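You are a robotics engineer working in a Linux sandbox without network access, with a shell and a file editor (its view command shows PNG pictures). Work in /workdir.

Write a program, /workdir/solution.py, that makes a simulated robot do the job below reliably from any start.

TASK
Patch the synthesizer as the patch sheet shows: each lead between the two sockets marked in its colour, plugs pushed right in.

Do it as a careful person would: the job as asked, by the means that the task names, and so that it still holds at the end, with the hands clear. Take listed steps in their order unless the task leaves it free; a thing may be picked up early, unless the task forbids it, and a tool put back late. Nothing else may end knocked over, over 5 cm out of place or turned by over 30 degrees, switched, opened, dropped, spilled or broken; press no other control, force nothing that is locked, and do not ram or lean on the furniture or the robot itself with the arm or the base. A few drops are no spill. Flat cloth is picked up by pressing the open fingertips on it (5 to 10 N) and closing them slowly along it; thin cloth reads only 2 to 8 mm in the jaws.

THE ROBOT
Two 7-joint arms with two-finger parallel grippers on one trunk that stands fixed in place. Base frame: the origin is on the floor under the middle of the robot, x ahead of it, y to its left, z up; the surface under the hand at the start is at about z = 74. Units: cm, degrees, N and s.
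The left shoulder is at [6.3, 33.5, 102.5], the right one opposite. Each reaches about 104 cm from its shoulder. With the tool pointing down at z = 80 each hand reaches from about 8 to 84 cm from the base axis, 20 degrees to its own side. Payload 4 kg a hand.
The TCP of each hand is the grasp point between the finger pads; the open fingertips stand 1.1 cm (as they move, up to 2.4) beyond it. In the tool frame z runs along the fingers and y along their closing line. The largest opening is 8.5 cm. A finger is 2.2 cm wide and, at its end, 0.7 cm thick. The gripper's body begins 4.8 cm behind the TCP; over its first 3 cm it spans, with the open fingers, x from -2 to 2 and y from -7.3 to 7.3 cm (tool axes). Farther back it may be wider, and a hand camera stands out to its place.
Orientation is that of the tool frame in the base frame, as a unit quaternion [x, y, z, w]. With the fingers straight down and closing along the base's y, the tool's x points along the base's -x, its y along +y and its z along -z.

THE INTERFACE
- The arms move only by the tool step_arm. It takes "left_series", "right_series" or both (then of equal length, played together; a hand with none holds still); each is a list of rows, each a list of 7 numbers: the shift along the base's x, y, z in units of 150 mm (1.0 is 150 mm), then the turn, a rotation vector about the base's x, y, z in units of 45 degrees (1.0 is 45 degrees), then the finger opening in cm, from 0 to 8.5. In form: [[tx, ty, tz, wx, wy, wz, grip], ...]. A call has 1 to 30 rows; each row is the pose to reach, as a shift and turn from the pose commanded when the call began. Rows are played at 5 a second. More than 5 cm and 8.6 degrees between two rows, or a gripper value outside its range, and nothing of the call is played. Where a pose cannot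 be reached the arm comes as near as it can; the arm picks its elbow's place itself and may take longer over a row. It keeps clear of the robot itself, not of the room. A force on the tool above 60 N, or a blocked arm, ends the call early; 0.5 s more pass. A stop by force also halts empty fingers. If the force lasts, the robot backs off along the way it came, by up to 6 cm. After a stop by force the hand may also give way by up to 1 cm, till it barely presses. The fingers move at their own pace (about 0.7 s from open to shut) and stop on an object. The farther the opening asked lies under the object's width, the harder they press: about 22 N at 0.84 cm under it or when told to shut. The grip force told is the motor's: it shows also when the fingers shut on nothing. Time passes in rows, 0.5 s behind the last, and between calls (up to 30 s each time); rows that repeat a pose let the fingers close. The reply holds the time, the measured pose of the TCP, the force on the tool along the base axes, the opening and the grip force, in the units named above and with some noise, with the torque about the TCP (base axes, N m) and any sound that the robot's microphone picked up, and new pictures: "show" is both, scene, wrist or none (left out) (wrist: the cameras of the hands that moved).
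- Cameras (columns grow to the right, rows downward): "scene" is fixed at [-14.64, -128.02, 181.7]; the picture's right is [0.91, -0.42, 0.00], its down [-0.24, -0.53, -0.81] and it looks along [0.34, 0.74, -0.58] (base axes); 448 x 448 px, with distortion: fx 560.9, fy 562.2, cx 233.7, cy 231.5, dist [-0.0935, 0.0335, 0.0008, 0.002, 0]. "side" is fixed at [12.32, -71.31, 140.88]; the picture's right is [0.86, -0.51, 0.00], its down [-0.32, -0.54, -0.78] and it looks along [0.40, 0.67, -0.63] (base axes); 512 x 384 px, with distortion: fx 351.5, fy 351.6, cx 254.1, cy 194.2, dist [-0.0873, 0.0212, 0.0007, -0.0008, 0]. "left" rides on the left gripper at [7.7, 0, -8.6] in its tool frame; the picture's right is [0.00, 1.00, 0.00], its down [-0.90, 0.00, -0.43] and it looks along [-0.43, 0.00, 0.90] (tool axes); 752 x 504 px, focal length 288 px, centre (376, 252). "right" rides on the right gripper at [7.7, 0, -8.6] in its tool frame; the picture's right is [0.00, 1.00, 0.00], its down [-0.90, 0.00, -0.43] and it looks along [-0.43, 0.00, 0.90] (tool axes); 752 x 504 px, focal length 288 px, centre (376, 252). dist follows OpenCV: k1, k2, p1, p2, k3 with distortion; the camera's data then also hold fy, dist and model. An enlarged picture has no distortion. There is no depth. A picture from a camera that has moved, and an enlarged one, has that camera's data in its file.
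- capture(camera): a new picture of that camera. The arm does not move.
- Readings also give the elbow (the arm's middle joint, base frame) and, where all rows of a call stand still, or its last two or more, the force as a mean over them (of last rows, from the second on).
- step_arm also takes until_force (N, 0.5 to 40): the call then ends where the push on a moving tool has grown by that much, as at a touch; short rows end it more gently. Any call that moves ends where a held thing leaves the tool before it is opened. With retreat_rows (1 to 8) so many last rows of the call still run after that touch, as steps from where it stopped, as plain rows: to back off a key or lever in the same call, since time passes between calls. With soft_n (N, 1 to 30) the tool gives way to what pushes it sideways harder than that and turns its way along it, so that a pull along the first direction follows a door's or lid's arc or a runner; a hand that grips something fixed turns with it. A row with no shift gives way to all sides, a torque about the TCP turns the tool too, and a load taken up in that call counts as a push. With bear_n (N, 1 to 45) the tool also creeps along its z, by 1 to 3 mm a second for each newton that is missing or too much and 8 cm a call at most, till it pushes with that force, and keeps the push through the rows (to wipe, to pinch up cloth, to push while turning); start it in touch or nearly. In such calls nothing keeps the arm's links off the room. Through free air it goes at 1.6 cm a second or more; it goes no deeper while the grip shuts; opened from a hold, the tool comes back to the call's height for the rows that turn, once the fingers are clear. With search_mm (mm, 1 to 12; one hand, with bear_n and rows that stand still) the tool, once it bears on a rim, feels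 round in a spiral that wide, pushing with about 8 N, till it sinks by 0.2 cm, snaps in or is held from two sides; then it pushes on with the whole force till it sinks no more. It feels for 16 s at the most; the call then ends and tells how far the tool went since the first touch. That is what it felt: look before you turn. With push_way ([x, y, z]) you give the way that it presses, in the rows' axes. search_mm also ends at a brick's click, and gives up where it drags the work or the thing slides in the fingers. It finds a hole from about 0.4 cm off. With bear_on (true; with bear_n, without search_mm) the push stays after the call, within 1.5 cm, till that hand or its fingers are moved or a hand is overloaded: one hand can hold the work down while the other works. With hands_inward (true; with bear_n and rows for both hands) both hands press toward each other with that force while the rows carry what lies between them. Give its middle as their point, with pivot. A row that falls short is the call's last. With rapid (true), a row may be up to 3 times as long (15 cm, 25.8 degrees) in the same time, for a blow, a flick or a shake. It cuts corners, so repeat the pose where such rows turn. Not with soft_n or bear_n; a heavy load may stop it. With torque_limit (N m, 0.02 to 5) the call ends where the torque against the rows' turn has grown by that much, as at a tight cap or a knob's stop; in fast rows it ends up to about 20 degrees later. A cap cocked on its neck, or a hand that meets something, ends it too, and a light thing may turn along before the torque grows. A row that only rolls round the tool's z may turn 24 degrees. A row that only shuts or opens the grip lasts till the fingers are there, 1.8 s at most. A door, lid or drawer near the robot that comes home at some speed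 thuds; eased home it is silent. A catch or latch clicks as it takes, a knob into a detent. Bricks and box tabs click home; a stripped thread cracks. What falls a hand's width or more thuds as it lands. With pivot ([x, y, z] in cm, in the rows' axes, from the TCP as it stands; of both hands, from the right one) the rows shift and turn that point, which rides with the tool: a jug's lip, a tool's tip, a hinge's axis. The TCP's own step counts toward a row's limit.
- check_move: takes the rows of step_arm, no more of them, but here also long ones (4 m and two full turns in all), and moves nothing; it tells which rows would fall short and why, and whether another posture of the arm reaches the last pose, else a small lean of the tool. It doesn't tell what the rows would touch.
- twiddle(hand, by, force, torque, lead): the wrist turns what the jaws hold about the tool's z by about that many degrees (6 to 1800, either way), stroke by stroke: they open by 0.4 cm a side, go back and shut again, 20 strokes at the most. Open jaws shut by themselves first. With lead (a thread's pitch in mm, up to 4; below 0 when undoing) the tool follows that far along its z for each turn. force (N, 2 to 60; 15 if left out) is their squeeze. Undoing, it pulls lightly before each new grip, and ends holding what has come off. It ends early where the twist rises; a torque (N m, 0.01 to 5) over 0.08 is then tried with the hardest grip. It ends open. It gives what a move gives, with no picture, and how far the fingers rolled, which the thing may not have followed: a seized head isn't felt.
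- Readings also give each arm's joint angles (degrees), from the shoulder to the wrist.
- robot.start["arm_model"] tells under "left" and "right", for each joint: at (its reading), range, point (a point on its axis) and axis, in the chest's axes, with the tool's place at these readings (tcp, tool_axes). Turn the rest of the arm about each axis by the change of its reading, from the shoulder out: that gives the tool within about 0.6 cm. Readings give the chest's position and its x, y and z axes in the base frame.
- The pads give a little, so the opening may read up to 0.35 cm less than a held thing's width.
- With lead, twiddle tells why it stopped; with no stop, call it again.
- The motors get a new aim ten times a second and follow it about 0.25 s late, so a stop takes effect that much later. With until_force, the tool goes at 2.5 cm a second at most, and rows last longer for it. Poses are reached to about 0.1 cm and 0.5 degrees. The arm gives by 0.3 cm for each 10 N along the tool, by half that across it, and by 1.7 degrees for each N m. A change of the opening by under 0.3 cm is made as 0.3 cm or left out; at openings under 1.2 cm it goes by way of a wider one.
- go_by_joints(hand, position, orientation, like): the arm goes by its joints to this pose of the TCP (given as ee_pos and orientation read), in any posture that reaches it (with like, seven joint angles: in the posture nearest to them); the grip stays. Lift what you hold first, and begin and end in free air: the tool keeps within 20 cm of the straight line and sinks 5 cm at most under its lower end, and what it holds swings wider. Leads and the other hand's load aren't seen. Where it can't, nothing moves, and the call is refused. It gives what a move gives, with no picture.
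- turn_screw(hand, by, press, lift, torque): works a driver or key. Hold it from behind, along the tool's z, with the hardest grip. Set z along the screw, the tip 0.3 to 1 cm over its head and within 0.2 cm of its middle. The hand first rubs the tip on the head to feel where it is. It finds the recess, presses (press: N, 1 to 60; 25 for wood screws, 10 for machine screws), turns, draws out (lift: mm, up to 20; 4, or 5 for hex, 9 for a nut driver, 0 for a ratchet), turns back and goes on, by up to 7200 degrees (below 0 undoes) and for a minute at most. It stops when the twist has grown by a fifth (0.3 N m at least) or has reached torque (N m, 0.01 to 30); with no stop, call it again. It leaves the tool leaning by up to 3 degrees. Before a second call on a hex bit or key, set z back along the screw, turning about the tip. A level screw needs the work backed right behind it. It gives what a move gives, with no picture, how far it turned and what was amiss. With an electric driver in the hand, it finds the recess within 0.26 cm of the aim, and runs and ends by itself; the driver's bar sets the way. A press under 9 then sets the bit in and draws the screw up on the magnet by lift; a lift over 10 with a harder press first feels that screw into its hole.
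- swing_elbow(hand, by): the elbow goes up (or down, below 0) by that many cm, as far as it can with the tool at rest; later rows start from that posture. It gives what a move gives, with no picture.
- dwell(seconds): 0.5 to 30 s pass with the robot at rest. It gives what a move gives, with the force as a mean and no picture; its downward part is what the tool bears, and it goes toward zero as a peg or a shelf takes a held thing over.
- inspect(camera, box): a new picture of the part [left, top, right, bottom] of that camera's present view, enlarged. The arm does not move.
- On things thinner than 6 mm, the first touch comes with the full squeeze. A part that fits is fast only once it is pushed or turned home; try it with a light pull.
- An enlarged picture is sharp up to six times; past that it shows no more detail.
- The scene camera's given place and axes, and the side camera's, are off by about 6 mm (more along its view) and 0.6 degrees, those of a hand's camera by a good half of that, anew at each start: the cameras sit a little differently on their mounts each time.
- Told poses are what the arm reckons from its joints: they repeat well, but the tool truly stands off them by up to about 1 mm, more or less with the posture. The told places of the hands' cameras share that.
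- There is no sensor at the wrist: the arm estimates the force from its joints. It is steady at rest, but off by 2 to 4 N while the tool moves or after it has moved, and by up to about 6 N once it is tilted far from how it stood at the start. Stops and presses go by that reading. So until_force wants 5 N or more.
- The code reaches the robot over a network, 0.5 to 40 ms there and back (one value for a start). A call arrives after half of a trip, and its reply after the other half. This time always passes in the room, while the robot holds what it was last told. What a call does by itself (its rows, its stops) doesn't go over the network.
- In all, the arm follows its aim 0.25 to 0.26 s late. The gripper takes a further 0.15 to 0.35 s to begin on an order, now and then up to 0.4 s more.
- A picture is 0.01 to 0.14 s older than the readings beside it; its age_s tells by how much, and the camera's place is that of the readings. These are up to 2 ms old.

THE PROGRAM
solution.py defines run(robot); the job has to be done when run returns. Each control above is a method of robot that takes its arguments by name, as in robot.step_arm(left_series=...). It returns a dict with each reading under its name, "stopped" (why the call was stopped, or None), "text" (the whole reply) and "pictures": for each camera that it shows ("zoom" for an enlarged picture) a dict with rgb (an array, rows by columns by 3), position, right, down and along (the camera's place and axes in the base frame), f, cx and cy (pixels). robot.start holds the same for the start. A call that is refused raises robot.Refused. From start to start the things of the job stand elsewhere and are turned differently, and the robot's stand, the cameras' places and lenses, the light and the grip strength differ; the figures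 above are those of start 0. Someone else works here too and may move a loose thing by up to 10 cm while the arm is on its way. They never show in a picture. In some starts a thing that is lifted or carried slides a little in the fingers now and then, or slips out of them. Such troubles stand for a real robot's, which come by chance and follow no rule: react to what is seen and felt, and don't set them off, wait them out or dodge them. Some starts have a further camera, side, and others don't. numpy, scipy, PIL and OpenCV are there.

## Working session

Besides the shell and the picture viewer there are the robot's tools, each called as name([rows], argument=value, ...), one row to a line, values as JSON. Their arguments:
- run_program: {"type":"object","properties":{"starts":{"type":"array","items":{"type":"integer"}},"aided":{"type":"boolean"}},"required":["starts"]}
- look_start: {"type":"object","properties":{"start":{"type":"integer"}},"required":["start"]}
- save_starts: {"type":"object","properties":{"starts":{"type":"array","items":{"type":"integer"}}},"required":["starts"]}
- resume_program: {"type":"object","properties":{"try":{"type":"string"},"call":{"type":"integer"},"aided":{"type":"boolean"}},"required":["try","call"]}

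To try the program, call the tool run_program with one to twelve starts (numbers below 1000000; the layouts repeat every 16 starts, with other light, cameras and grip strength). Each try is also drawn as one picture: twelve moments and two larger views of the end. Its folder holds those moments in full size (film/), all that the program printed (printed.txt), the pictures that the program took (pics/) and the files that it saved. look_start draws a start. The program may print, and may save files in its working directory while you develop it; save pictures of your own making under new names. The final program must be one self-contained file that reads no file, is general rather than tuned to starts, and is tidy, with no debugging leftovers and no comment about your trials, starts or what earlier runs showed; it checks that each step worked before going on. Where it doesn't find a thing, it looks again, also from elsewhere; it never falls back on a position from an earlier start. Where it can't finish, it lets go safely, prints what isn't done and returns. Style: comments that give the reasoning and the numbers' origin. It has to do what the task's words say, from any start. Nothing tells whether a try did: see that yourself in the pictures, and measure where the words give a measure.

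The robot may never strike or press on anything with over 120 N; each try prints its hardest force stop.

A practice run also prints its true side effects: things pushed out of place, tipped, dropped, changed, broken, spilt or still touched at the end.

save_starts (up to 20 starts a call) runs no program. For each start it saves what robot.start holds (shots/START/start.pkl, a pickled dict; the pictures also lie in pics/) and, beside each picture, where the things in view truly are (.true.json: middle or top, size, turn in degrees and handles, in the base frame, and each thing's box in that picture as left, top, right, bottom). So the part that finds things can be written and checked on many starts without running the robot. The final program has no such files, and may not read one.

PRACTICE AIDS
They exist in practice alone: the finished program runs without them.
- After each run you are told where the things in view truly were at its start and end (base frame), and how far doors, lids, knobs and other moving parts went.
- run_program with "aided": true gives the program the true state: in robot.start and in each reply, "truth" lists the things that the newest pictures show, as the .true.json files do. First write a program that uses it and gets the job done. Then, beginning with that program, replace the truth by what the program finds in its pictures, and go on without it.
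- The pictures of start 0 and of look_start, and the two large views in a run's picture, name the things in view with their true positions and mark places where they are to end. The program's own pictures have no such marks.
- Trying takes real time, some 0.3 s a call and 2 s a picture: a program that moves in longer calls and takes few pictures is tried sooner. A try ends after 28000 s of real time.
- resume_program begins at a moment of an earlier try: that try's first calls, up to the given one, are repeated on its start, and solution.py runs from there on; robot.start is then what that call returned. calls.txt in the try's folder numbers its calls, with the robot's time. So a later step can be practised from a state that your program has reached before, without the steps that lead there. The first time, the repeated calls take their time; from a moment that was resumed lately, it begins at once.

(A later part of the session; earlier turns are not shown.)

```bash
cd /workdir/dev; ls -la; cat build.sh; cat p1_geom.py p2_panel.py
```

```text
total 120
drwxr-xr-x 2 agent agent 4096 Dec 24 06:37 .
drwxr-xr-x 9 agent agent 4096 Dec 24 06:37 ..
-rw-r--r-- 1 agent agent  156 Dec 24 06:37 build.sh
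-rw-r--r-- 1 agent agent  675 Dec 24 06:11 e1.py
-rw-r--r-- 1 agent agent 1683 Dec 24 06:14 e2.py
-rw-r--r-- 1 agent agent 1587 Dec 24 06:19 e3.py
-rw-r--r-- 1 agent agent  972 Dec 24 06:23 e4.py
-rw-r--r-- 1 agent agent 2232 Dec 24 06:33 hooks.py
-rw-r--r-- 1 agent agent 2308 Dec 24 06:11 lib0.py
-rw-r--r-- 1 agent agent 4980 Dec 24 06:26 p1_geom.py
-rw-r--r-- 1 agent agent 7497 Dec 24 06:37 p2_panel.py
-rw-r--r-- 1 agent agent 8962 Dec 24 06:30 p3_plug.py
-rw-r--r-- 1 agent agent 4359 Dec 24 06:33 p4_sheet.py
-rw-r--r-- 1 agent agent 6466 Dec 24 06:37 p5_hand.py
-rw-r--r-- 1 agent agent 6908 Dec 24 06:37 p6_task.py
-rw-r--r-- 1 agent agent  489 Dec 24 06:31 t2.py
-rw-r--r-- 1 agent agent 2141 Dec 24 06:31 t3.py
-rw-r--r-- 1 agent agent  271 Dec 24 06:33 t4.py
-rw-r--r-- 1 agent agent 1569 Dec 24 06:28 t_col.py
-rw-r--r-- 1 agent agent  842 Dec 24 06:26 t_panel.py
-rw-r--r-- 1 agent agent  945 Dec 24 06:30 t_plug.py
-rw-r--r-- 1 agent agent  621 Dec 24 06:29 t_prof.py
-rw-r--r-- 1 agent agent 2535 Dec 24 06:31 ut.py
cd /workdir/dev; cat p1_geom.py p2_panel.py p3_plug.py p4_sheet.py p5_hand.py hooks.py p6_task.py $1 > ../solution.py; python3 -m py_compile ../solution.py
import itertools

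import cv2
import numpy as np
from scipy import ndimage
from scipy.optimize import least_squares
from scipy.spatial.transform import Rotation

# ---------------------------------------------------------------------------
# Sizes (cm), measured on rectified close-ups of the things themselves
# ---------------------------------------------------------------------------
TABLE_Z = 74.0              # from the task; only the first guess
PANEL_HEIGHT = 5.1          # the panel above the table
COLUMNS, COLUMN_PITCH, ROW_PITCH = 6, 5.2, 5.1
SOCKETS = [(c, r) for r in (0, 1) for c in range(COLUMNS)]   # row 0 is in front
RING_RADIUS = 0.92          # the dark ring printed round each socket
KNOB_ROW = 10.6             # the knobs behind the front row
CASE = (-3.9, 29.9, -3.8, 15.6)     # left, right, front, back, from socket (0, 0)

# A plug, along its axis from the tip: steel pin, coloured barrel, tapered tail.
PIN_END, BARREL_END, PLUG_END = 3.0, 6.2, 7.4
PIN_RADIUS, BARREL_RADIUS, CABLE_RADIUS = 0.31, 0.7, 0.2
CABLE_LENGTH = 29.0

FINGERTIP = 2.4             # nearly shut fingertips beyond the TCP (from the task)
CAMERA_PLACE = np.array([7.7, 0.0, -8.6])   # in the tool frame (from the task)

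UP = np.array([0.0, 0.0, 1.0])


class Trouble(Exception):
    """A step did not work; the caller looks again and retries."""


# ---------------------------------------------------------------------------
# Geometry
# ---------------------------------------------------------------------------
def unit(v):
    v = np.asarray(v, float)
    return v / np.linalg.norm(v)


def heading(degrees):
    return np.array([np.cos(np.radians(degrees)), np.sin(np.radians(degrees)), 0.0])


def bearing(v):
    return float(np.degrees(np.arctan2(v[1], v[0])))


def wrap(degrees, lowest=-180.0):
    return (degrees - lowest) % 360.0 + lowest


def turn(axis, degrees):
    return Rotation.from_rotvec(unit(axis) * np.radians(degrees)).as_matrix()


def angle_between(a, b):
    return float(np.degrees(np.arccos(np.clip(unit(a) @ unit(b), -1, 1))))


def attitude(yaw, lean=0.0):
    """Tool axes. Upright at yaw 0 the camera is on the robot's side; a
    positive lean tips the hand over toward its camera."""
    return turn(UP, yaw) @ turn([0, 1, 0], -lean) @ np.diag([-1.0, 1.0, -1.0])


class View:
    """A picture with its pinhole camera. `mount` is the camera's seating
    error: a shift (cm) and a turn (radians) in the camera's own axes."""

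    def __init__(self, picture, mount=np.zeros(6)):
        self.picture = picture
        self.rgb = picture["rgb"]
        self.f = picture["f"]
        self.centre = np.array([picture["cx"], picture["cy"]], float)
        told = np.column_stack([picture["right"], picture["down"], picture["along"]])
        self.position = np.asarray(picture["position"], float) + told @ mount[:3]
        self.axes = told @ Rotation.from_rotvec(mount[3:]).as_matrix()

    def project(self, points):
        local = (np.asarray(points, float) - self.position) @ self.axes
        # Points behind the camera are thrown far outside the picture.
        return self.centre + self.f * local[..., :2] / np.maximum(local[..., 2:], 1e-2)

    def ray(self, pixel):
        flat = (np.asarray(pixel, float) - self.centre) / self.f
        return np.concatenate([flat, np.ones_like(flat[..., :1])], -1) @ self.axes.T

    def on_level(self, pixel, z):
        ray = self.ray(pixel)
        return self.position + ray * (z - self.position[2]) / ray[..., 2:]

    def shows(self, points, margin=0):
        pixel = self.project(points)
        size = np.array(self.rgb.shape[1::-1])
        return np.all((pixel >= margin) & (pixel <= size - 1 - margin), -1)

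    def sample(self, image, points, outside=0):
        """The values of `image` at a two-dimensional array of points."""
        pixel = np.clip(self.project(points), -1e4, 1e4).astype(np.float32)
        return cv2.remap(image, pixel[..., 0], pixel[..., 1], cv2.INTER_LINEAR,
                         borderMode=cv2.BORDER_CONSTANT, borderValue=outside)

    def grey(self):
        return self.rgb.astype(np.float32).mean(2)


def lattice(origin, across, along, xs, ys):
    """Points origin + x * across + y * along, one row for each y."""
    return origin + xs[None, :, None] * across + ys[:, None, None] * along


def disc(radius):
    size = 2 * int(round(radius)) + 1
    return cv2.getStructuringElement(cv2.MORPH_ELLIPSE, (size, size))


def peak(score):
    """Column and row of the highest value, refined by a parabola, and the value."""
    row, column = np.unravel_index(np.argmax(score), score.shape)
    place = np.array([column, row], float)
    for k, (line, i) in enumerate(((score[row], column), (score[:, column], row))):
        if 0 < i < len(line) - 1:
            bend = line[i - 1] - 2 * line[i] + line[i + 1]
            if bend < 0:
                place[k] += 0.5 * (line[i - 1] - line[i + 1]) / bend
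    return place, float(score[row, column])


# ---------------------------------------------------------------------------
# The synthesizer's panel
# ---------------------------------------------------------------------------
class Panel:
    """Where the panel lies: socket (0, 0), and the bearing from front to back."""

    def __init__(self, origin, yaw):
        self.origin = np.array(origin, float)
        self.yaw = float(yaw)
        self.back = heading(yaw)
        self.right = heading(yaw - 90)

    def point(self, right, back, up=0.0):
        return self.origin + right * self.right + back * self.back + up * UP

    def socket(self, socket):
        return self.point(socket[0] * COLUMN_PITCH, socket[1] * ROW_PITCH)

    def middle(self):
        return self.point((CASE[0] + CASE[1]) / 2, (CASE[2] + CASE[3]) / 2)

    def local(self, point):
        offset = np.asarray(point) - self.origin
        return np.stack([offset @ self.right, offset @ self.back, offset[..., 2]], -1)

    def outside(self, point):
        """Level distance from the case's outline, negative over the case."""
        local = self.local(point)
        dx = np.maximum(CASE[0] - local[..., 0], local[..., 0] - CASE[1])
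        dy = np.maximum(CASE[2] - local[..., 1], local[..., 1] - CASE[3])
        return np.where((dx > 0) & (dy > 0), np.hypot(dx, dy), np.maximum(dx, dy))


def panel_pattern(scale):
    """The panel's dark print and knobs, drawn at `scale` pixels per cm."""
    xs = np.arange(-2.4, 28.4, 1 / scale)
    ys = np.arange(-3.1, 14.8, 1 / scale)
    x, y = np.meshgrid(xs, ys)
    across = (x + COLUMN_PITCH / 2) % COLUMN_PITCH - COLUMN_PITCH / 2
    dark = np.zeros(x.shape, np.float32)
    for row in (0.0, ROW_PITCH):
        dark[(abs(y - row + 1.8) < 0.4) & (abs(across) < 1.7)] = 0.45    # label
        dark[np.hypot(across, y - row) < RING_RADIUS] = 1
    dark[np.hypot(across, y - KNOB_ROW) < 1.15] = 1
    dark[abs(across) > COLUMN_PITCH / 2 - 0.15] = 0.7                    # dividing line
    dark[y > 13.3] = 0.7                                                 # name strip
    return cv2.GaussianBlur(dark, (0, 0), 0.25 * scale), xs[0], ys[0]


def match_panel(view, z, near, reach, yaws):
    """The best placing of the whole pattern within `reach` of `near`. Matching
    the whole print, not single rings, keeps the columns apart even when most
    sockets are hidden by plugs."""
    scale = 3
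    pattern, x0, y0 = panel_pattern(scale)
    steps = np.arange(-reach - 19, reach + 19, 1 / scale)
    centre = np.array([near[0], near[1], z])
    # Coloured plugs count as bright in their strongest channel, so they leave
    # little trace. Darkness is taken against the bright surround, so shadows
    # and the light's level drop out.
    bright = view.rgb.max(2).astype(np.float32)
    distance = np.linalg.norm(centre - view.position)
    bright = cv2.GaussianBlur(bright, (0, 0), max(0.5, 0.4 * view.f / distance / scale))
    flat = view.sample(bright, lattice(centre, heading(0), heading(90), steps, steps))
    surround = cv2.morphologyEx(flat, cv2.MORPH_CLOSE, disc(1.8 * scale))
    darkness = cv2.GaussianBlur((surround - flat) / (surround + 15), (0, 0), 0.2 * scale)
    best = (-1.0, None)
    for yaw in yaws:
        axes = Panel(centre, yaw)
        grid = (lattice(0, axes.right, axes.back, steps, steps)[..., :2] - steps[0]) * scale
        grid = grid.astype(np.float32)
        turned = cv2.remap(darkness, grid[..., 0], grid[..., 1], cv2.INTER_LINEAR)
        # A faint chequer keeps the normalised score from blowing up on bare table.
        turned += 0.05 * (np.indices(turned.shape).sum(0) % 2).astype(np.float32)
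        place, score = peak(cv2.matchTemplate(turned, pattern, cv2.TM_CCOEFF_NORMED))
        if score > best[0]:
            right, back = steps[0] + place / scale - (x0, y0)
            best = (score, Panel(axes.point(right, back), yaw))
    return best


def find_ring(view, guess, reach=0.6):
    """The pixel of a socket's centre near the point `guess`, or None. Only the
    ring's outer edge is used, as the hole shines white from some angles."""
    if not view.shows(guess, 8):
        return None
    scale, outer = 25, RING_RADIUS + 0.35
    steps = np.arange(-round(outer * scale), round(outer * scale) + 1) / scale
    radius = np.hypot(*np.meshgrid(steps, steps)).astype(np.float32)
    pattern = np.tanh((radius - RING_RADIUS) / 0.1)
    mask = ((radius > 0.58) & (radius < outer)).astype(np.float32)
    margin = round(reach * scale)
    wide = np.arange(-margin - len(steps) // 2, margin + len(steps) // 2 + 1) / scale
    patch = view.sample(view.grey(), lattice(guess, heading(0), heading(90), wide, wide))
    score = np.nan_to_num(cv2.matchTemplate(patch, pattern, cv2.TM_CCOEFF_NORMED, mask=mask),
                          posinf=0, neginf=0)
    place, fit = peak(score)
    offset = (place - margin) / scale
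    if fit < 0.88 or abs(offset).max() > reach - 1 / scale:
        return None
    return view.project(guess + np.append(offset, 0))


def find_rings(view, panel, reach=0.6):
    rings = {socket: find_ring(view, panel.socket(socket), reach) for socket in SOCKETS}
    return {socket: pixel for socket, pixel in rings.items() if pixel is not None}


def find_panel(view, z, earlier=None):
    """The panel and the pixels of its bare sockets, or (None, {})."""
    if earlier is None:
        score, panel = match_panel(view, z, (48, 15), 32, np.arange(-60, 61, 4))
    else:   # someone may have moved it by 10 cm
        score, panel = match_panel(view, z, earlier.middle(), 12,
                                   earlier.yaw + np.arange(-32, 33, 4))
    score, panel = match_panel(view, z, panel.middle(), 1.5, panel.yaw + np.arange(-4, 4.1, 0.5))
    if score < 0.5:
        return None, {}
    rings = find_rings(view, panel, 0.9)
    panel.score = score
    if not rings:
        return panel, rings
    seen = view.on_level(np.array(list(rings.values())), z)

    def misfit(x):
        trial = Panel([x[0], x[1], z], x[2])
        gaps = np.array([trial.socket(socket) for socket in rings]) - seen
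        # The pattern's yaw (good to a degree) steadies a fit to one or two rings.
        return np.append(gaps[:, :2].ravel(), 0.05 * (x[2] - panel.yaw))

    x = least_squares(misfit, [*panel.origin[:2], panel.yaw], loss="soft_l1", f_scale=0.1).x
    out = Panel([x[0], x[1], z], x[2])
    out.score = score
    return out, rings


def calibrate(sightings, panel, doubt):
    """One camera's seating error and the panel's true place, from pictures of
    the rings taken at different attitudes; also the misfit in pixels. `doubt`
    tells how far the given panel may be off (x, y, z, yaw)."""
    start = np.concatenate([np.zeros(6), panel.origin, [panel.yaw]])
    # The task gives the seating error as some 0.35 cm (more along the view) and 0.35 degrees.
    spread = np.concatenate([[0.35, 0.35, 0.6], np.radians([0.35] * 3), doubt])

    def misfit(x):
        trial = Panel(x[6:9], x[9])
        gaps = [View(picture, x[:6]).project([trial.socket(s) for s in rings])
                - np.array(list(rings.values())) for picture, rings in sightings]
        # The arm's own error of 0.1 cm shifts all rings of a picture alike, so
        # each counts as good to 1.5 pixels only.
        return np.concatenate([np.concatenate(gaps).ravel() / 1.5, (x - start) / spread])

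    fit = least_squares(misfit, start)
    pixels = 1.5 * np.sqrt(np.mean(fit.fun[:-10] ** 2))
    return fit.x[:6], Panel(fit.x[6:9], fit.x[9]), pixels
```

```bash
cd /workdir/dev; cat p3_plug.py p4_sheet.py
```

```text
# ---------------------------------------------------------------------------
# Colours and plugs
# ---------------------------------------------------------------------------
# Hue windows (degrees) after white balance, alike for print and plastic. The
# gaps leave out wood and orange cloth (15 to 30) and plum paint (310 to 340).
HUES = {"red": (-10, 11), "yellow": (35, 62), "green": (105, 165),
        "blue": (203, 243), "purple": (262, 299)}

# The coloured part's outline as two convex pieces of (distance from tip, radius).
PROFILE = ([(3.0, 0.62), (3.1, 0.70), (6.05, 0.70), (6.3, 0.60), (6.6, 0.42)],
           [(6.3, 0.46), (7.4, 0.28)])
BARREL_MIDDLE = 4.7


def colour_masks(view):
    """A mask of each lead colour. Table, panel and gripper are grey, so the
    median of the unsaturated pixels tells the camera's cast."""
    if not hasattr(view, "masks"):
        rgb = cv2.GaussianBlur(view.rgb.astype(np.float32), (0, 0), 0.7) / 255
        hsv = cv2.cvtColor(rgb, cv2.COLOR_RGB2HSV)
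        grey = rgb[(hsv[..., 1] < 0.3) & (hsv[..., 2] > 0.2)]
        if len(grey) > 1000:
            rgb = rgb / np.median(grey / grey.mean(1, keepdims=True), 0)
        hue, saturation, value = cv2.split(cv2.cvtColor(rgb, cv2.COLOR_RGB2HSV))
        chroma = saturation * value
        view.masks = {}
        for colour, (low, high) in HUES.items():
            own = chroma * ((wrap(hue, -30) > low) & (wrap(hue, -30) < high) & (saturation > 0.2))
            # Cutting at 0.4 of the chroma close by puts the edge in the same
            # place in bright light, in shadow and in a blurred picture.
            nearby = cv2.dilate(own, disc(5))
            strong = cv2.dilate(((saturation > 0.36) & (own > 0.07)).astype(np.uint8), disc(3))
            view.masks[colour] = ((own > 0.4 * nearby) & (strong > 0)).astype(np.uint8)
    return view.masks


class Plug:
    """A plug's tip and the unit vector from its tail toward its tip."""

    def __init__(self, tip, axis):
        self.tip = np.array(tip, float)
        self.axis = unit(axis)

    def at(self, distance):
        return self.tip - distance * self.axis

    def middle(self):
        return self.at(BARREL_MIDDLE)

    def into(self, position, axes):
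        return Plug((self.tip - position) @ axes, self.axis @ axes)

    def out_of(self, position, axes):
        return Plug(position + axes @ self.tip, axes @ self.axis)

    def sideways(self):
        first = unit(np.cross(self.axis, np.eye(3)[np.argmin(abs(self.axis))]))
        return first, np.cross(self.axis, first)


def outline_gap(view, plug, pixels):
    """How far pixels lie outside (+) or inside (-) the plug's outline, in cm."""
    ends = view.project([plug.at(PIN_END), plug.at(PLUG_END)])
    fan = np.linspace(0, 2 * np.pi, 32, endpoint=False)
    first, second = plug.sideways()
    circle = np.outer(np.cos(fan), first) + np.outer(np.sin(fan), second)
    along = np.arctan2(*(ends[1] - ends[0])[::-1])
    gaps = []
    for piece in PROFILE:
        points = view.project(np.concatenate([plug.at(s) + r * circle for s, r in piece]))
        hull = points[cv2.convexHull(points.astype(np.float32), returnPoints=False).ravel()]
        edges = np.roll(hull, -1, 0) - hull
        normals = edges[:, ::-1] * (1, -1) / (np.linalg.norm(edges, axis=1)[:, None] + 1e-9)
        gaps.append((pixels @ normals.T - (hull * normals).sum(1)).max(1))
    depth = (plug.middle() - view.position) @ view.axes[:, 2]
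    return np.minimum(*gaps) * depth / view.f


def edge_pixels(view, colour, around, radius):
    """Points on the colour's outline within `radius` cm of the ray to `around`."""
    mask = ndimage.binary_fill_holes(
        cv2.morphologyEx(colour_masks(view)[colour], cv2.MORPH_CLOSE, disc(1)))
    rows, columns = np.nonzero(mask[:, 1:] != mask[:, :-1])
    upright = np.column_stack([columns + 0.5, rows])
    rows, columns = np.nonzero(mask[1:] != mask[:-1])
    pixels = np.concatenate([upright, np.column_stack([columns, rows + 0.5])])
    rays = view.ray(pixels)
    rays /= np.linalg.norm(rays, axis=1)[:, None]
    return pixels[np.linalg.norm(np.cross(rays, around - view.position), axis=1) < radius]


def outline_share(view, colour, plug):
    """The share of the barrel that shows the colour, and of a band round it that does not."""
    first, second = plug.sideways()
    side = unit(np.cross(plug.axis, plug.middle() - view.position))
    mask = colour_masks(view)[colour].astype(np.float32)
    along = -np.linspace(3.4, 5.9, 12)
    inside = view.sample(mask, lattice(plug.tip, side, plug.axis, np.linspace(-.5, .5, 7), along))
    beside = view.sample(mask, lattice(plug.tip, side, plug.axis, np.array([-.95, .95]), along))
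    return float(inside.mean()), float(1 - beside.mean())


def fit_plug(views, colour, guess, prior, gates=(0.6, 0.3, 0.15)):
    """Fit the outline to one or more pictures. `prior(plug)` gives further
    misfits in standard deviations. Returns the plug and a score up to 1."""
    edges = [edge_pixels(view, colour, guess.middle(), 3.6) for view in views]
    first, second = guess.sideways()

    def plug_of(x):
        axis = unit(guess.axis + x[3] * first + x[4] * second)
        return Plug(guess.middle() + x[:3] + BARREL_MIDDLE * axis, axis)

    x = np.zeros(5)
    for gate in gates:
        near = [pixels[abs(outline_gap(view, plug_of(x), pixels)) < gate]
                for view, pixels in zip(views, edges)]
        if min(len(pixels) for pixels in near) < 20:
            return guess, 0.0
        near = [pixels[::len(pixels) // 250 + 1] for pixels in near]

        def misfit(x):
            plug = plug_of(x)
            parts = [prior(plug)]
            for view, pixels in zip(views, near):
                gaps = outline_gap(view, plug, pixels)
                # Edges far off the outline (cables, fingers) fade out. A whole
                # outline weighs like 30 independent points good to 0.03 cm.
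                faded = gaps / np.sqrt(1 + (3 * gaps / gate) ** 2)
                parts.append(faded / 0.03 * np.sqrt(30 / len(pixels)))
            return np.concatenate(parts)

        x = least_squares(misfit, x, jac=lambda x: slopes(misfit, x), max_nfev=15).x
    plug = plug_of(x)
    scores = []
    for view, pixels in zip(views, edges):
        gaps = abs(outline_gap(view, plug, pixels))
        filled, clear = outline_share(view, colour, plug)
        scores.append(filled * clear * (gaps < 0.07).sum() / max(1, (gaps < 0.25).sum()))
    return plug, min(scores)


def slopes(function, x, step=2e-3):
    """A Jacobian by steps large enough to pass over the outline's facets."""
    here = function(x)
    return np.column_stack([(function(x + step * e) - here) / step for e in np.eye(len(x))])


def lying(level, height=0.1, slope=0.03):
    """The prior for a plug that lies flat on the surface at `level`."""
    return lambda plug: np.array([(plug.middle()[2] - level - BARREL_RADIUS) / height,
                                  plug.axis[2] / slope])


def find_plugs(view, colour, level, near, reach):
    """Plugs of a colour within `reach` of `near`, taken as lying at `level`;
    a list of (score, plug). Barrels are the only thick parts of a lead."""
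    scale = 10
    steps = np.arange(-reach, reach, 1 / scale)
    centre = np.array([near[0], near[1], level + BARREL_RADIUS])
    mask = colour_masks(view)[colour].astype(np.float32)
    flat = view.sample(mask, lattice(centre, heading(0), heading(90), steps, steps)) > 0.5
    flat = cv2.morphologyEx(flat.astype(np.uint8), cv2.MORPH_CLOSE, disc(1))
    labels, count = ndimage.label(cv2.distanceTransform(flat, cv2.DIST_L2, 5) > 0.5 * scale)
    found = []
    for k in range(1, count + 1):
        rows, columns = np.nonzero(labels == k)
        if not 0.15 < len(rows) / scale ** 2 < 9:
            continue
        core = np.column_stack([steps[columns], steps[rows]])
        along = np.append(np.linalg.svd(core - core.mean(0), full_matrices=False)[2][0], 0)
        middle = centre + np.append(core.mean(0), 0)
        # The barrel's square end is the pin's; its tapered end runs into the cable.
        fits = [fit_plug([view], colour, Plug(middle + BARREL_MIDDLE * axis, axis),
                         lying(level, 0.5, 0.1), gates=(0.5, 0.2)) for axis in (along, -along)]
        plug, score = max(fits, key=lambda fit: fit[1] + 0.3 * cable_share(view, colour, fit[0]))
        if score > 0.3:
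            found.append((score, plug))
    return found


def cable_share(view, colour, plug):
    """How much of the tail shows the colour, less how much of the pin does."""
    mask = colour_masks(view)[colour].astype(np.float32)
    side = unit(np.cross(plug.axis, plug.middle() - view.position))
    across = np.linspace(-0.15, 0.15, 3)
    tail, pin = (view.sample(mask, lattice(plug.tip, side, plug.axis, across, -np.linspace(*s, 8)))
                 for s in ((6.9, 7.8), (1.4, 2.4)))
    return float(tail.max(1).mean() - pin.max(1).mean())


# ---------------------------------------------------------------------------
# The patch sheet
# ---------------------------------------------------------------------------
# The sheet draws the panel's sockets and knobs as dots, 1.23 times life size.
# It leans at 60 degrees with its lowest dots 7.5 cm above the table.
SHEET_SCALE, SHEET_SLOPE, SHEET_LOWEST_DOTS = 1.23, 60.0, 7.5
SHEET_EDGES = (-3.5, 29.6, -5.9, 18.0)      # left, right, bottom, top, in panel cm
DOTS = np.array([(c * COLUMN_PITCH, back) for back in (0, ROW_PITCH, KNOB_ROW)
                 for c in range(COLUMNS)])


class Sheet:
    """Where the sheet stands: the dot of socket (0, 0), and the bearing it leans to."""

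    def __init__(self, origin, yaw):
        self.origin = np.array(origin, float)
        self.back = heading(yaw)
        self.right = heading(yaw - 90)
        slope = np.radians(SHEET_SLOPE)
        self.uphill = np.cos(slope) * self.back + np.sin(slope) * UP

    def points(self, places):
        return self.origin + SHEET_SCALE * np.asarray(places) @ np.array([self.right, self.uphill])

    def hides(self, view, point):
        """Whether the sheet covers the point's pixel, so that a blob there is print."""
        left, right, bottom, top = SHEET_EDGES
        corners = self.points([(left, bottom), (right, bottom), (right, top), (left, top)])
        normal = np.cross(self.right, self.uphill)
        ray = point - view.position
        along = (self.origin - view.position) @ normal / (ray @ normal)
        met = view.position + along * ray - corners[0]
        return bool(along > 0 and 0 < met @ self.right < SHEET_SCALE * (right - left)
                    and 0 < met @ self.uphill < SHEET_SCALE * (top - bottom))


def find_dots(view, radius):
    """Centres of round spots of ink; lines and letters are too thin to stay."""
    weakest = cv2.GaussianBlur(view.rgb.min(2).astype(np.float32), (0, 0), 0.7)
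    paper = cv2.morphologyEx(weakest, cv2.MORPH_CLOSE, disc(2 * radius))
    ink = ((weakest < 0.6 * paper) & (paper > 50)).astype(np.uint8)
    ink = cv2.morphologyEx(ink, cv2.MORPH_OPEN, disc(0.5 * radius))
    _, _, stats, centres = cv2.connectedComponentsWithStats(ink)
    area = stats[:, cv2.CC_STAT_AREA] / (np.pi * radius ** 2)
    return centres[(area > 0.3) & (area < 2.5)]


def read_sheet(view, table_z, distance):
    """The sheet and {colour: its two sockets}, or None if it is not read whole."""
    radius = 1.1 * view.f / distance
    dots = find_dots(view, radius)
    if len(dots) < len(SOCKETS):
        return None
    pitch = SHEET_SCALE * COLUMN_PITCH
    low = view.on_level(dots, table_z + SHEET_LOWEST_DOTS)

    def nearest(pixels):
        gaps = np.linalg.norm(pixels[:, None] - dots[None], axis=2)
        return gaps.argmin(1), gaps.min(1)

    # Try each pair of dots as neighbours in the lowest row.
    best = (0, None)
    for i, j in itertools.permutations(range(len(dots)), 2):
        step = low[j] - low[i]
        if abs(np.linalg.norm(step) - pitch) < 0.7:
            for column in range(COLUMNS - 1):
                sheet = Sheet(low[i] - column * step, bearing(step) + 90)
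                gaps = nearest(view.project(sheet.points(DOTS)))[1]
                score = np.clip(1 - gaps / (2 * radius), 0, 1).sum()
                best = max(best, (score, sheet), key=lambda pair: pair[0])
    if best[0] < 8:
        return None
    sheet = best[1]
    which, gaps = nearest(view.project(sheet.points(DOTS)))
    seen = gaps < 2 * radius
    mapping = cv2.findHomography(DOTS[seen], dots[which[seen]], cv2.RANSAC, 0.4 * radius)[0]
    if mapping is None:
        return None
    which, gaps = nearest(cv2.perspectiveTransform(DOTS[None], mapping)[0])
    seen = gaps < 0.5 * radius
    if not seen[:len(SOCKETS)].all() or seen[len(SOCKETS):].sum() < 4:
        return None
    patch = {}
    for socket, (u, v) in zip(SOCKETS, np.round(dots[which]).astype(int)):
        half = max(1, int(radius / 3))
        for colour, mask in colour_masks(view).items():
            if mask[v - half:v + half + 1, u - half:u + half + 1].mean() > 0.6:
                patch.setdefault(colour, []).append(socket)
    if not patch or any(len(pair) != 2 for pair in patch.values()):
        return None
    ends = low[which[[0, COLUMNS - 1]]]
    return Sheet(ends[0], bearing(ends[1] - ends[0]) + 90), patch
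```

```bash
cd /workdir/dev; cat p5_hand.py hooks.py p6_task.py; cat ut.py
```

```text
# ---------------------------------------------------------------------------
# The hands
# ---------------------------------------------------------------------------
class Rig:
    """The robot with its newest readings."""

    def __init__(self, robot):
        self.robot = robot
        self.readings = robot.start

    def call(self, control, **arguments):
        try:
            reply = getattr(self.robot, control)(**arguments)
        except self.robot.Refused as refusal:
            raise Trouble(f"{control} was refused: {refusal}") from refusal
        if "left_ee_pos" in reply:
            self.readings = reply
        return reply

    def play(self, rows, **options):
        series = {f"{hand.name}_series": np.array(own, float).tolist()
                  for hand, own in rows.items()}
        reply = self.call("step_arm", **series, **options)
        for hand in rows:
            hand.last_yaw = hand.yaw
        return reply

    def move(self, goals, pace=3.0, touch=None):
        """Take one hand or both straight to their poses, at `pace` cm a row at
        most. With `touch` (N) a contact may end the move; then False is returned."""
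        ways = {hand: (hand.pose(), goal - hand.pose()) for hand, goal in goals.items()}
        # Rows may be 8.6 degrees apart. The ends are eased to keep a hanging
        # plug from swinging, which makes the middle 1.5 times as fast.
        count = max(int(1.5 * max(np.linalg.norm(way[:3]) / pace, np.linalg.norm(way[3:]) / 7.5)) + 1
                    for _, way in ways.values())
        share = np.arange(1, count + 1) / count
        options = {"until_force": touch} if touch else {}
        # 22 rows turn by less than half a turn, so the rotation vectors do not flip.
        for part in np.array_split(share ** 2 * (3 - 2 * share), -(-count // 22)):
            reply = self.play({hand: hand.rows_to(start + np.outer(part, way))
                               for hand, (start, way) in ways.items()}, **options)
            if reply["stopped"]:
                if touch:
                    return False
                raise Trouble(f"a move was stopped: {reply['stopped']}")
        for hand, goal in goals.items():
            gap = hand.pose() - goal
            if np.linalg.norm(gap[:3]) > 1.0 or abs(gap[3:]).max() > 4:
                raise Trouble(f"the {hand.name} hand fell short of {goal.round(1)}")
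        return True


class Hand:
    """One hand with its camera. The closing line always stays level, so a pose
    is a position, a yaw and a lean. The yaw is counted on through full turns,
    because the wrist has a stop."""

    def __init__(self, rig, name):
        self.rig, self.name = rig, name
        self.mount = np.zeros(6)
        self.grip = min(8.5, self.reading("gripper_width"))
        self.shoulder = np.array([6.3, 33.5 if name == "left" else -33.5, 102.5])
        last_joint = self.reading("joint angles")[6]
        self.last_yaw = (bearing(self.position - self.shoulder) + 180
                         + (-last_joint if name == "left" else last_joint))

    def reading(self, what):
        return self.rig.readings[f"{self.name}_{what}"]

    @property
    def position(self):
        return np.array(self.reading("ee_pos"), float)

    @property
    def axes(self):
        return Rotation.from_quat(self.reading("orientation")).as_matrix()

    @property
    def yaw(self):
        return wrap(bearing(self.axes[:, 1]) - 90, self.last_yaw - 180)

    @property
    def lean(self):
        return float(np.degrees(np.arctan2(self.axes[:, 2] @ heading(self.yaw), -self.axes[2, 2])))

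    @property
    def opening(self):
        return self.reading("gripper_width")

    def wound(self, yaw, position):
        """`yaw` counted so that the wrist can take it at `position`. Its stop
        lies where the camera stands between the hand and the shoulder."""
        return wrap(yaw, bearing(np.asarray(position) - self.shoulder))

    def pose(self, position=None, yaw=None, lean=None):
        """Five numbers; what is left out stays as it is."""
        return np.array([*(self.position if position is None else position),
                         self.yaw if yaw is None else yaw, self.lean if lean is None else lean])

    def rows_to(self, poses):
        here, axes = self.position, self.axes
        turns = [Rotation.from_matrix(attitude(*pose[3:]) @ axes.T) for pose in poses]
        return [[*(pose[:3] - here) / 15, *rotation.as_rotvec(degrees=True) / 45, self.grip]
                for pose, rotation in zip(poses, turns)]

    def move(self, position=None, yaw=None, lean=None, **options):
        return self.rig.move({self: self.pose(position, yaw, lean)}, **options)

    def shift(self, by, **options):
        return self.move(self.position + by, **options)

    def set_grip(self, opening):
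        """Five resting rows cover the gripper's delay and its travel."""
        self.grip = opening
        self.rest(5)
        return self.opening

    def rest(self, count, **options):
        return self.rig.play({self: [[0, 0, 0, 0, 0, 0, self.grip]] * count}, **options)

    def raise_elbow(self):
        """Undo the elbow's drift: on top it is far from its stops and the room."""
        self.rig.call("swing_elbow", hand=self.name, by=20)

    def place_for(self, point, height, yaw, lean=0.0, ahead=0.0):
        """The TCP that puts the camera `height` above a point and `ahead` short of it."""
        return point + height * UP - ahead * heading(yaw) - attitude(yaw, lean) @ CAMERA_PLACE

    def look(self):
        return View(self.rig.call("capture", camera=self.name)["pictures"][self.name], self.mount)

    def look_closely(self, point, radius):
        """An enlarged picture of `radius` cm round a point."""
        camera = self.position + self.axes @ CAMERA_PLACE
        # The camera's axes and lens in the tool frame, from the task.
        right, down, along = ((point - camera) @ self.axes) @ np.array(
            [[0, -0.9, -0.43], [1, 0, 0], [0, -0.43, 0.9]])
        along = max(along, 1.0)
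        half = np.clip(288 * radius / along, 42, 250)
        u = np.clip(376 + 288 * right / along, 1.3 * half, 752 - 1.3 * half)
        v = np.clip(252 + 288 * down / along, half, 504 - half)
        box = [int(u - 1.3 * half), int(v - half), int(u + 1.3 * half), int(v + half)]
        return View(self.rig.call("inspect", camera=self.name, box=box)["pictures"]["zoom"],
                    self.mount)


# ======== development hooks (not part of the final program) ========
import time as _time, pickle as _pickle, inspect as _inspect
np.set_printoptions(precision=2, suppress=True, linewidth=200)
_log=open('log.txt','w'); _n=[0]; _truth={}; _rig=[None]
def LOG(*a):
    print(*a,file=_log,flush=True)
_call=Rig.call
def _where():
    return '>'.join(f.function for f in _inspect.stack()[2:7][::-1] if f.function not in('call','play','_logged','<module>','<listcomp>'))
def _logged(self,control,**kw):
    _rig[0]=self
    r=_call(self,control,**kw); _n[0]+=1
    for t in r.get('truth') or []:
        pass
    if 'truth' in r and r.get('pictures'): _truth['now']=r['truth']
    if control in('capture','inspect'):
        LOG(f'#{_n[0]} PIC {kw.get("camera")} {_where()}')
    elif 'left_ee_pos' in r:
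        h=kw.get('hand') or ('left' if 'left_series' in kw else 'right')
        extra=r['text'].split('\n'); extra=[l for l in extra if not l.startswith(('left_','right_','chest','time_s'))]
        R=Rotation.from_quat(r[h+'_orientation']).as_matrix(); yw=bearing(R[:,1])-90
        LOG(f'#{_n[0]} t={r["time_s"]:.0f} {control[:5]} {h[0]} {_where()} p={np.array(r[h+"_ee_pos"])} y={wrap(yw):.0f} l={np.degrees(np.arctan2(R[:,2]@heading(yw),-R[2,2])):.0f} F={r[h+"_ft_force"]} w={r[h+"_gripper_width"]} q={np.round(r[h+"_joint angles"]).astype(int).tolist()} el={np.round(r[h+"_elbow"]).astype(int).tolist()}',' | '.join(extra))
    return r
Rig.call=_logged
def TRUTH(colour,plug=None):
    for t in _truth.get('now',[]):
        if t['name']==colour+' plug':
            if plug is None: LOG('   true',t['centre'],t.get('yaw'),t.get('tilt'))
            elif np.linalg.norm(plug.at(3.7)-t['centre'])<2: LOG('   true',t['centre'],t.get('yaw'),t.get('tilt'),'err',plug.at(3.7)-t['centre'],'est tilt %.1f bearing %.0f'%(angle_between(plug.axis,-UP),bearing(plug.axis)))
def SNAP(P,half=70,cam='side'):
    rb=_rig[0].robot
    if cam not in rb.start['pictures']: cam='scene'
    pic=rb.start['pictures'][cam]; v=View(pic); u=v.project(P); H,W=pic['rgb'].shape[:2]
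    u=np.clip(u,[half*1.3,half],[W-half*1.3,H-half])
    _rig[0].call('inspect',camera=cam,box=[int(u[0]-half*1.3),int(u[1]-half),int(u[0]+half*1.3),int(u[1]+half)])

GRIP_ON_PIN = 1.35
GRIP_ON_BARREL = 4.9
SLANT = 20.0
HANDING_LEAN = 45.0


class Job:
    def __init__(self, robot):
        self.rig = Rig(robot)
        self.left, self.right = Hand(self.rig, "left"), Hand(self.rig, "right")
        self.table = TABLE_Z
        self.panel = self.sheet = None
        self.patch = {}
        self.plugged = {}
        self.held = {}

    def aim(self, hand, point, yaw, lean, distance):
        slope = np.radians(lean + 12)
        place = hand.place_for(point, distance * np.cos(slope), yaw, lean, distance * np.sin(slope))
        hand.move(place, hand.wound(yaw, place), lean)

    def sight(self, hand, attitudes, doubt):
        sightings = []
        for yaw, lean, distance in attitudes:
            self.aim(hand, self.panel.point(13, 2.5), self.panel.yaw + yaw, lean, distance)
            view = hand.look()
            panel, rings = find_panel(view, self.panel.origin[2], self.panel)
            LOG('  sight', panel and panel.score, len(rings))
            if len(rings) >= 6:
                sightings.append((view.picture, rings))
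        hand.mount, panel, misfit = calibrate(sightings, self.panel, doubt)
        LOG('  mount', hand.name, hand.mount.round(5).tolist(), panel.origin, panel.yaw, misfit)
        return panel

    def survey(self):
        left, right = self.left, self.right
        left.move([*left.position[:2], 113])
        left.move([42, 22, 113], left.wound(0, [42, 22, 113]), 0)
        self.panel, _ = find_panel(left.look(), self.table + PANEL_HEIGHT)
        left.move([*self.panel.middle()[:2] + (3, -3), 108], lean=35)
        self.sheet, self.patch = read_sheet(left.look(), self.table, 45)
        LOG(self.patch)
        left.grip = 0
        left.move(self.panel.point(2.5 * COLUMN_PITCH, ROW_PITCH / 2, 12), 90, 0)
        left.shift(-8 * UP)
        left.shift(-3 * UP, pace=0.15, touch=5)
        LOG('  touch', left.position[2] - FINGERTIP)
        self.panel.origin[2] = left.position[2] - FINGERTIP
        self.table = self.panel.origin[2] - PANEL_HEIGHT
        left.grip = 8.5
        left.shift(12 * UP)
        self.panel = self.sight(left, [(45, -10, 32), (90, 25, 28), (180, 0, 24), (225, 15, 30)], [3, 3, 0.05, 3])
        left.move(self.panel.point(0, 5, 38), 120, 0)
        right.move([*right.position[:2], 108])
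        self.sight(right, [(90, 25, 30), (150, 20, 26)], [0.1, 0.1, 0.1, 0.1])

    def station(self):
        return np.array([np.clip(self.panel.middle()[0], 40, 50), self.panel.point(CASE[1], 5)[1] - 17, self.table + 42])

    def pick(self, colour):
        right = self.right
        area = self.station() * (1, 1, 0) + (0, -10, self.table)
        right.grip = 8.5
        self.aim(right, area, 180, -5, 42)
        right.raise_elbow()
        view = right.look()
        found = [(s, p) for s, p in find_plugs(view, colour, self.table, area, 35) if not self.sheet.hides(view, p.middle()) and self.panel.outside(p.middle()) > 0]
        LOG('  found', [(round(s, 2), p.tip, round(bearing(p.axis))) for s, p in found])
        plug = max(found, key=lambda f: f[0])[1]
        yaw = right.wound(bearing(-plug.axis), plug.tip)
        right.grip = 2.2
        views = []
        for side in (-5, 5):
            right.move(plug.at(GRIP_ON_PIN) + 19 * UP + side * heading(yaw + 90), yaw, 0)
            views.append(right.look_closely(plug.middle(), 6))
        plug, score = fit_plug(views, colour, plug, lying(self.table, 1.0, 0.3), gates=(1.0, 0.5, 0.25, 0.12))
        LOG('  plug', plug.tip, plug.axis, score); TRUTH(colour, plug)
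        yaw = wrap(bearing(-plug.axis), yaw - 180)
        place = plug.at(GRIP_ON_PIN)
        place[2] = self.table + FINGERTIP + 0.15
        right.move(place + 2.5 * UP, yaw, 0)
        right.move(place, pace=0.5, touch=6)
        right.set_grip(0)
        self.held[right] = plug.into(right.position, right.axes)
        right.shift(6 * UP)
        right.move([*right.position[:2] - (3, 0), self.table + 38])

    def hand_over(self, colour):
        left, right = self.left, self.right
        plug = self.held[right].out_of(right.position, right.axes)

        def taking(plug):
            lean = SLANT - np.degrees(np.arctan2(-plug.axis @ heading(right.yaw), -plug.axis[2]))
            yaw = left.wound(right.yaw, plug.tip)
            return plug.at(GRIP_ON_BARREL) - 1.2 * attitude(yaw, lean)[:, 2], yaw, lean

        place, yaw, lean = taking(plug)
        left.grip = 4.0
        left.move(place - 9 * attitude(yaw, lean)[:, 2], yaw, lean)
        view = left.look_closely(plug.middle(), 5)
        guess = plug
        def prior(p):
            own = p.into(right.position, right.axes)
            return np.array([*(p.at(GRIP_ON_PIN) - guess.at(GRIP_ON_PIN)) / 0.3, own.axis[1] / 0.05, own.axis[2] / 0.3])
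        plug, score = fit_plug([view], colour, plug, prior, gates=(1.0, 0.5, 0.25, 0.12))
        LOG('  handing', plug.tip - guess.tip, angle_between(plug.axis, guess.axis), score); TRUTH(colour, plug)
        place, yaw, lean = taking(plug)
        left.move(place - 3 * attitude(yaw, lean)[:, 2], yaw, lean)
        left.move(place, pace=0.7, touch=7)
        left.set_grip(0)
        right.set_grip(2.5)
        right.shift(-6 * right.axes[:, 2])
        del self.held[right]
        self.held[left] = plug.into(left.position, left.axes)
        self.measure_grip(colour)

    def measure_grip(self, colour):
        left = self.left
        guess = self.held[left].out_of(left.position, left.axes)
        view = left.look_closely(guess.at(3.7), 4)
        def prior(p):
            own = p.into(left.position, left.axes)
            return np.array([*(p.middle() - guess.middle()) / 1.0, own.axis[1] / 0.05, own.middle()[1] / 0.3])
        plug, score = fit_plug([view], colour, guess, prior, gates=(0.6, 0.3, 0.15, 0.08))
        self.held[left] = plug.into(left.position, left.axes)
        LOG('  grip', self.held[left].tip, self.held[left].axis, score); TRUTH(colour, plug)

    def catch(self, colour):
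        left, right = self.left, self.right
        station = self.station()
        left.move(station + (0, 6, 1), 200, -20)
        own = self.held[left].out_of(left.position, left.axes)
        guess = Plug(own.at(PLUG_END) + 3.5 * heading(left.yaw) - 35 * UP, -UP)
        right.grip = 4
        right.move(guess.at(GRIP_ON_PIN) - 14 * heading(90) + 12 * UP, 90, 60)
        for side in (-4, 4):
            right.move(guess.at(GRIP_ON_PIN) - 11 * heading(90) + (side, 0, 1), 90, 90)
            right.look_closely(guess.middle(), 8); TRUTH(colour)
        for k in range(4):
            right.rest(2)
            right.look_closely(guess.middle(), 8); TRUTH(colour)
        LOG(guess.at(3.7))
        SNAP(station - 15 * UP, 150)


def run(robot):
    job = Job(robot)
    job.survey()
    job.pick("yellow")
    job.right.move(job.station(), 90, HANDING_LEAN)
    job.hand_over("yellow")
    job.catch("yellow")
import pickle,cv2,numpy as np,json,glob,os
np.set_printoptions(precision=2, suppress=True, linewidth=160)
def L(p): return pickle.load(open(p,'rb'))
def ray(pic,u,v):
    d=pic['along']+pic['right']*(u-pic['cx'])/pic['f']+pic['down']*(v-pic['cy'])/pic['f']; return d/np.linalg.norm(d)
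def onz(pic,u,v,z):
    d=ray(pic,u,v); return pic['position']+d*(z-pic['position'][2])/d[2]
def proj(pic,P):
    d=np.asarray(P,float)-pic['position']; z=d@pic['along']
    return np.stack([pic['cx']+pic['f']*(d@pic['right'])/z,pic['cy']+pic['f']*(d@pic['down'])/z],-1)
def tri(obs):
    A=np.zeros((3,3));b=np.zeros(3)
    for pic,u,v in obs:
        d=ray(pic,u,v);M=np.eye(3)-np.outer(d,d);A+=M;b+=M@pic['position']
    return np.linalg.solve(A,b)
def loadpic(path):
    p=json.load(open(path[:-4]+'.json'))
    for k in ('position','right','down','along'): p[k]=np.array(p[k])
    p['rgb']=cv2.imread(path)[:,:,::-1].copy(); return p
def mont(ims,cols=2,w=752,h=504,out='/workdir/tmp/v.png',labels=None):
    cs=[]
    for i,im in enumerate(ims):
        if isinstance(im,str): im=cv2.imread(im) if im.endswith('png') else L(im)['pic']['rgb'][:,:,::-1]
        c=np.zeros((h,w,3),np.uint8); s=min(h/im.shape[0],w/im.shape[1]); im=cv2.resize(im,None,fx=s,fy=s,interpolation=cv2.INTER_AREA if s<1 else cv2.INTER_LINEAR)[:h,:w]; c[:im.shape[0],:im.shape[1]]=im
        cv2.putText(c,str(labels[i] if labels else i),(4,18),0,.6,(0,255,255),2); cs.append(c)
    while len(cs)%cols: cs.append(np.zeros((h,w,3),np.uint8))
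    cv2.imwrite(out,np.vstack([np.hstack(cs[i:i+cols]) for i in range(0,len(cs),cols)]))
def overlay(G,view,colour,plugs,scale=6,half=None):
    p0=plugs[0]; c=view.project(p0.at(3.9)); d=np.linalg.norm(p0.middle()-view.position); h=half or int(4.6*view.f/d)
    us=np.arange(-h,h,2*h/420)+c[0]; vs=np.arange(-h,h,2*h/420)+c[1]; U,V=np.meshgrid(us,vs)
    im=cv2.remap(view.rgb[:,:,::-1].copy(),U.astype(np.float32),V.astype(np.float32),cv2.INTER_LINEAR)
    for q in G['edge_pixels'](view,colour,p0.middle(),3.6):
        cv2.circle(im,tuple(((q-c+h)*420/2/h).round().astype(int).tolist()),0,(255,255,255),-1)
    for p,col in zip(plugs,[(0,0,0),(255,255,0),(0,128,255)]):
        g=G['outline_gap'](view,p,np.c_[U.ravel(),V.ravel()]).reshape(U.shape)<0
        im[cv2.morphologyEx(g.astype(np.uint8),cv2.MORPH_GRADIENT,np.ones((2,2),np.uint8))>0]=col
        cv2.circle(im,tuple(((view.project(p.at(.32))-c+h)*420/2/h).round().astype(int).tolist()),int(.32*view.f/np.linalg.norm(p.tip-view.position)*210/h),col,1)
    return im
```

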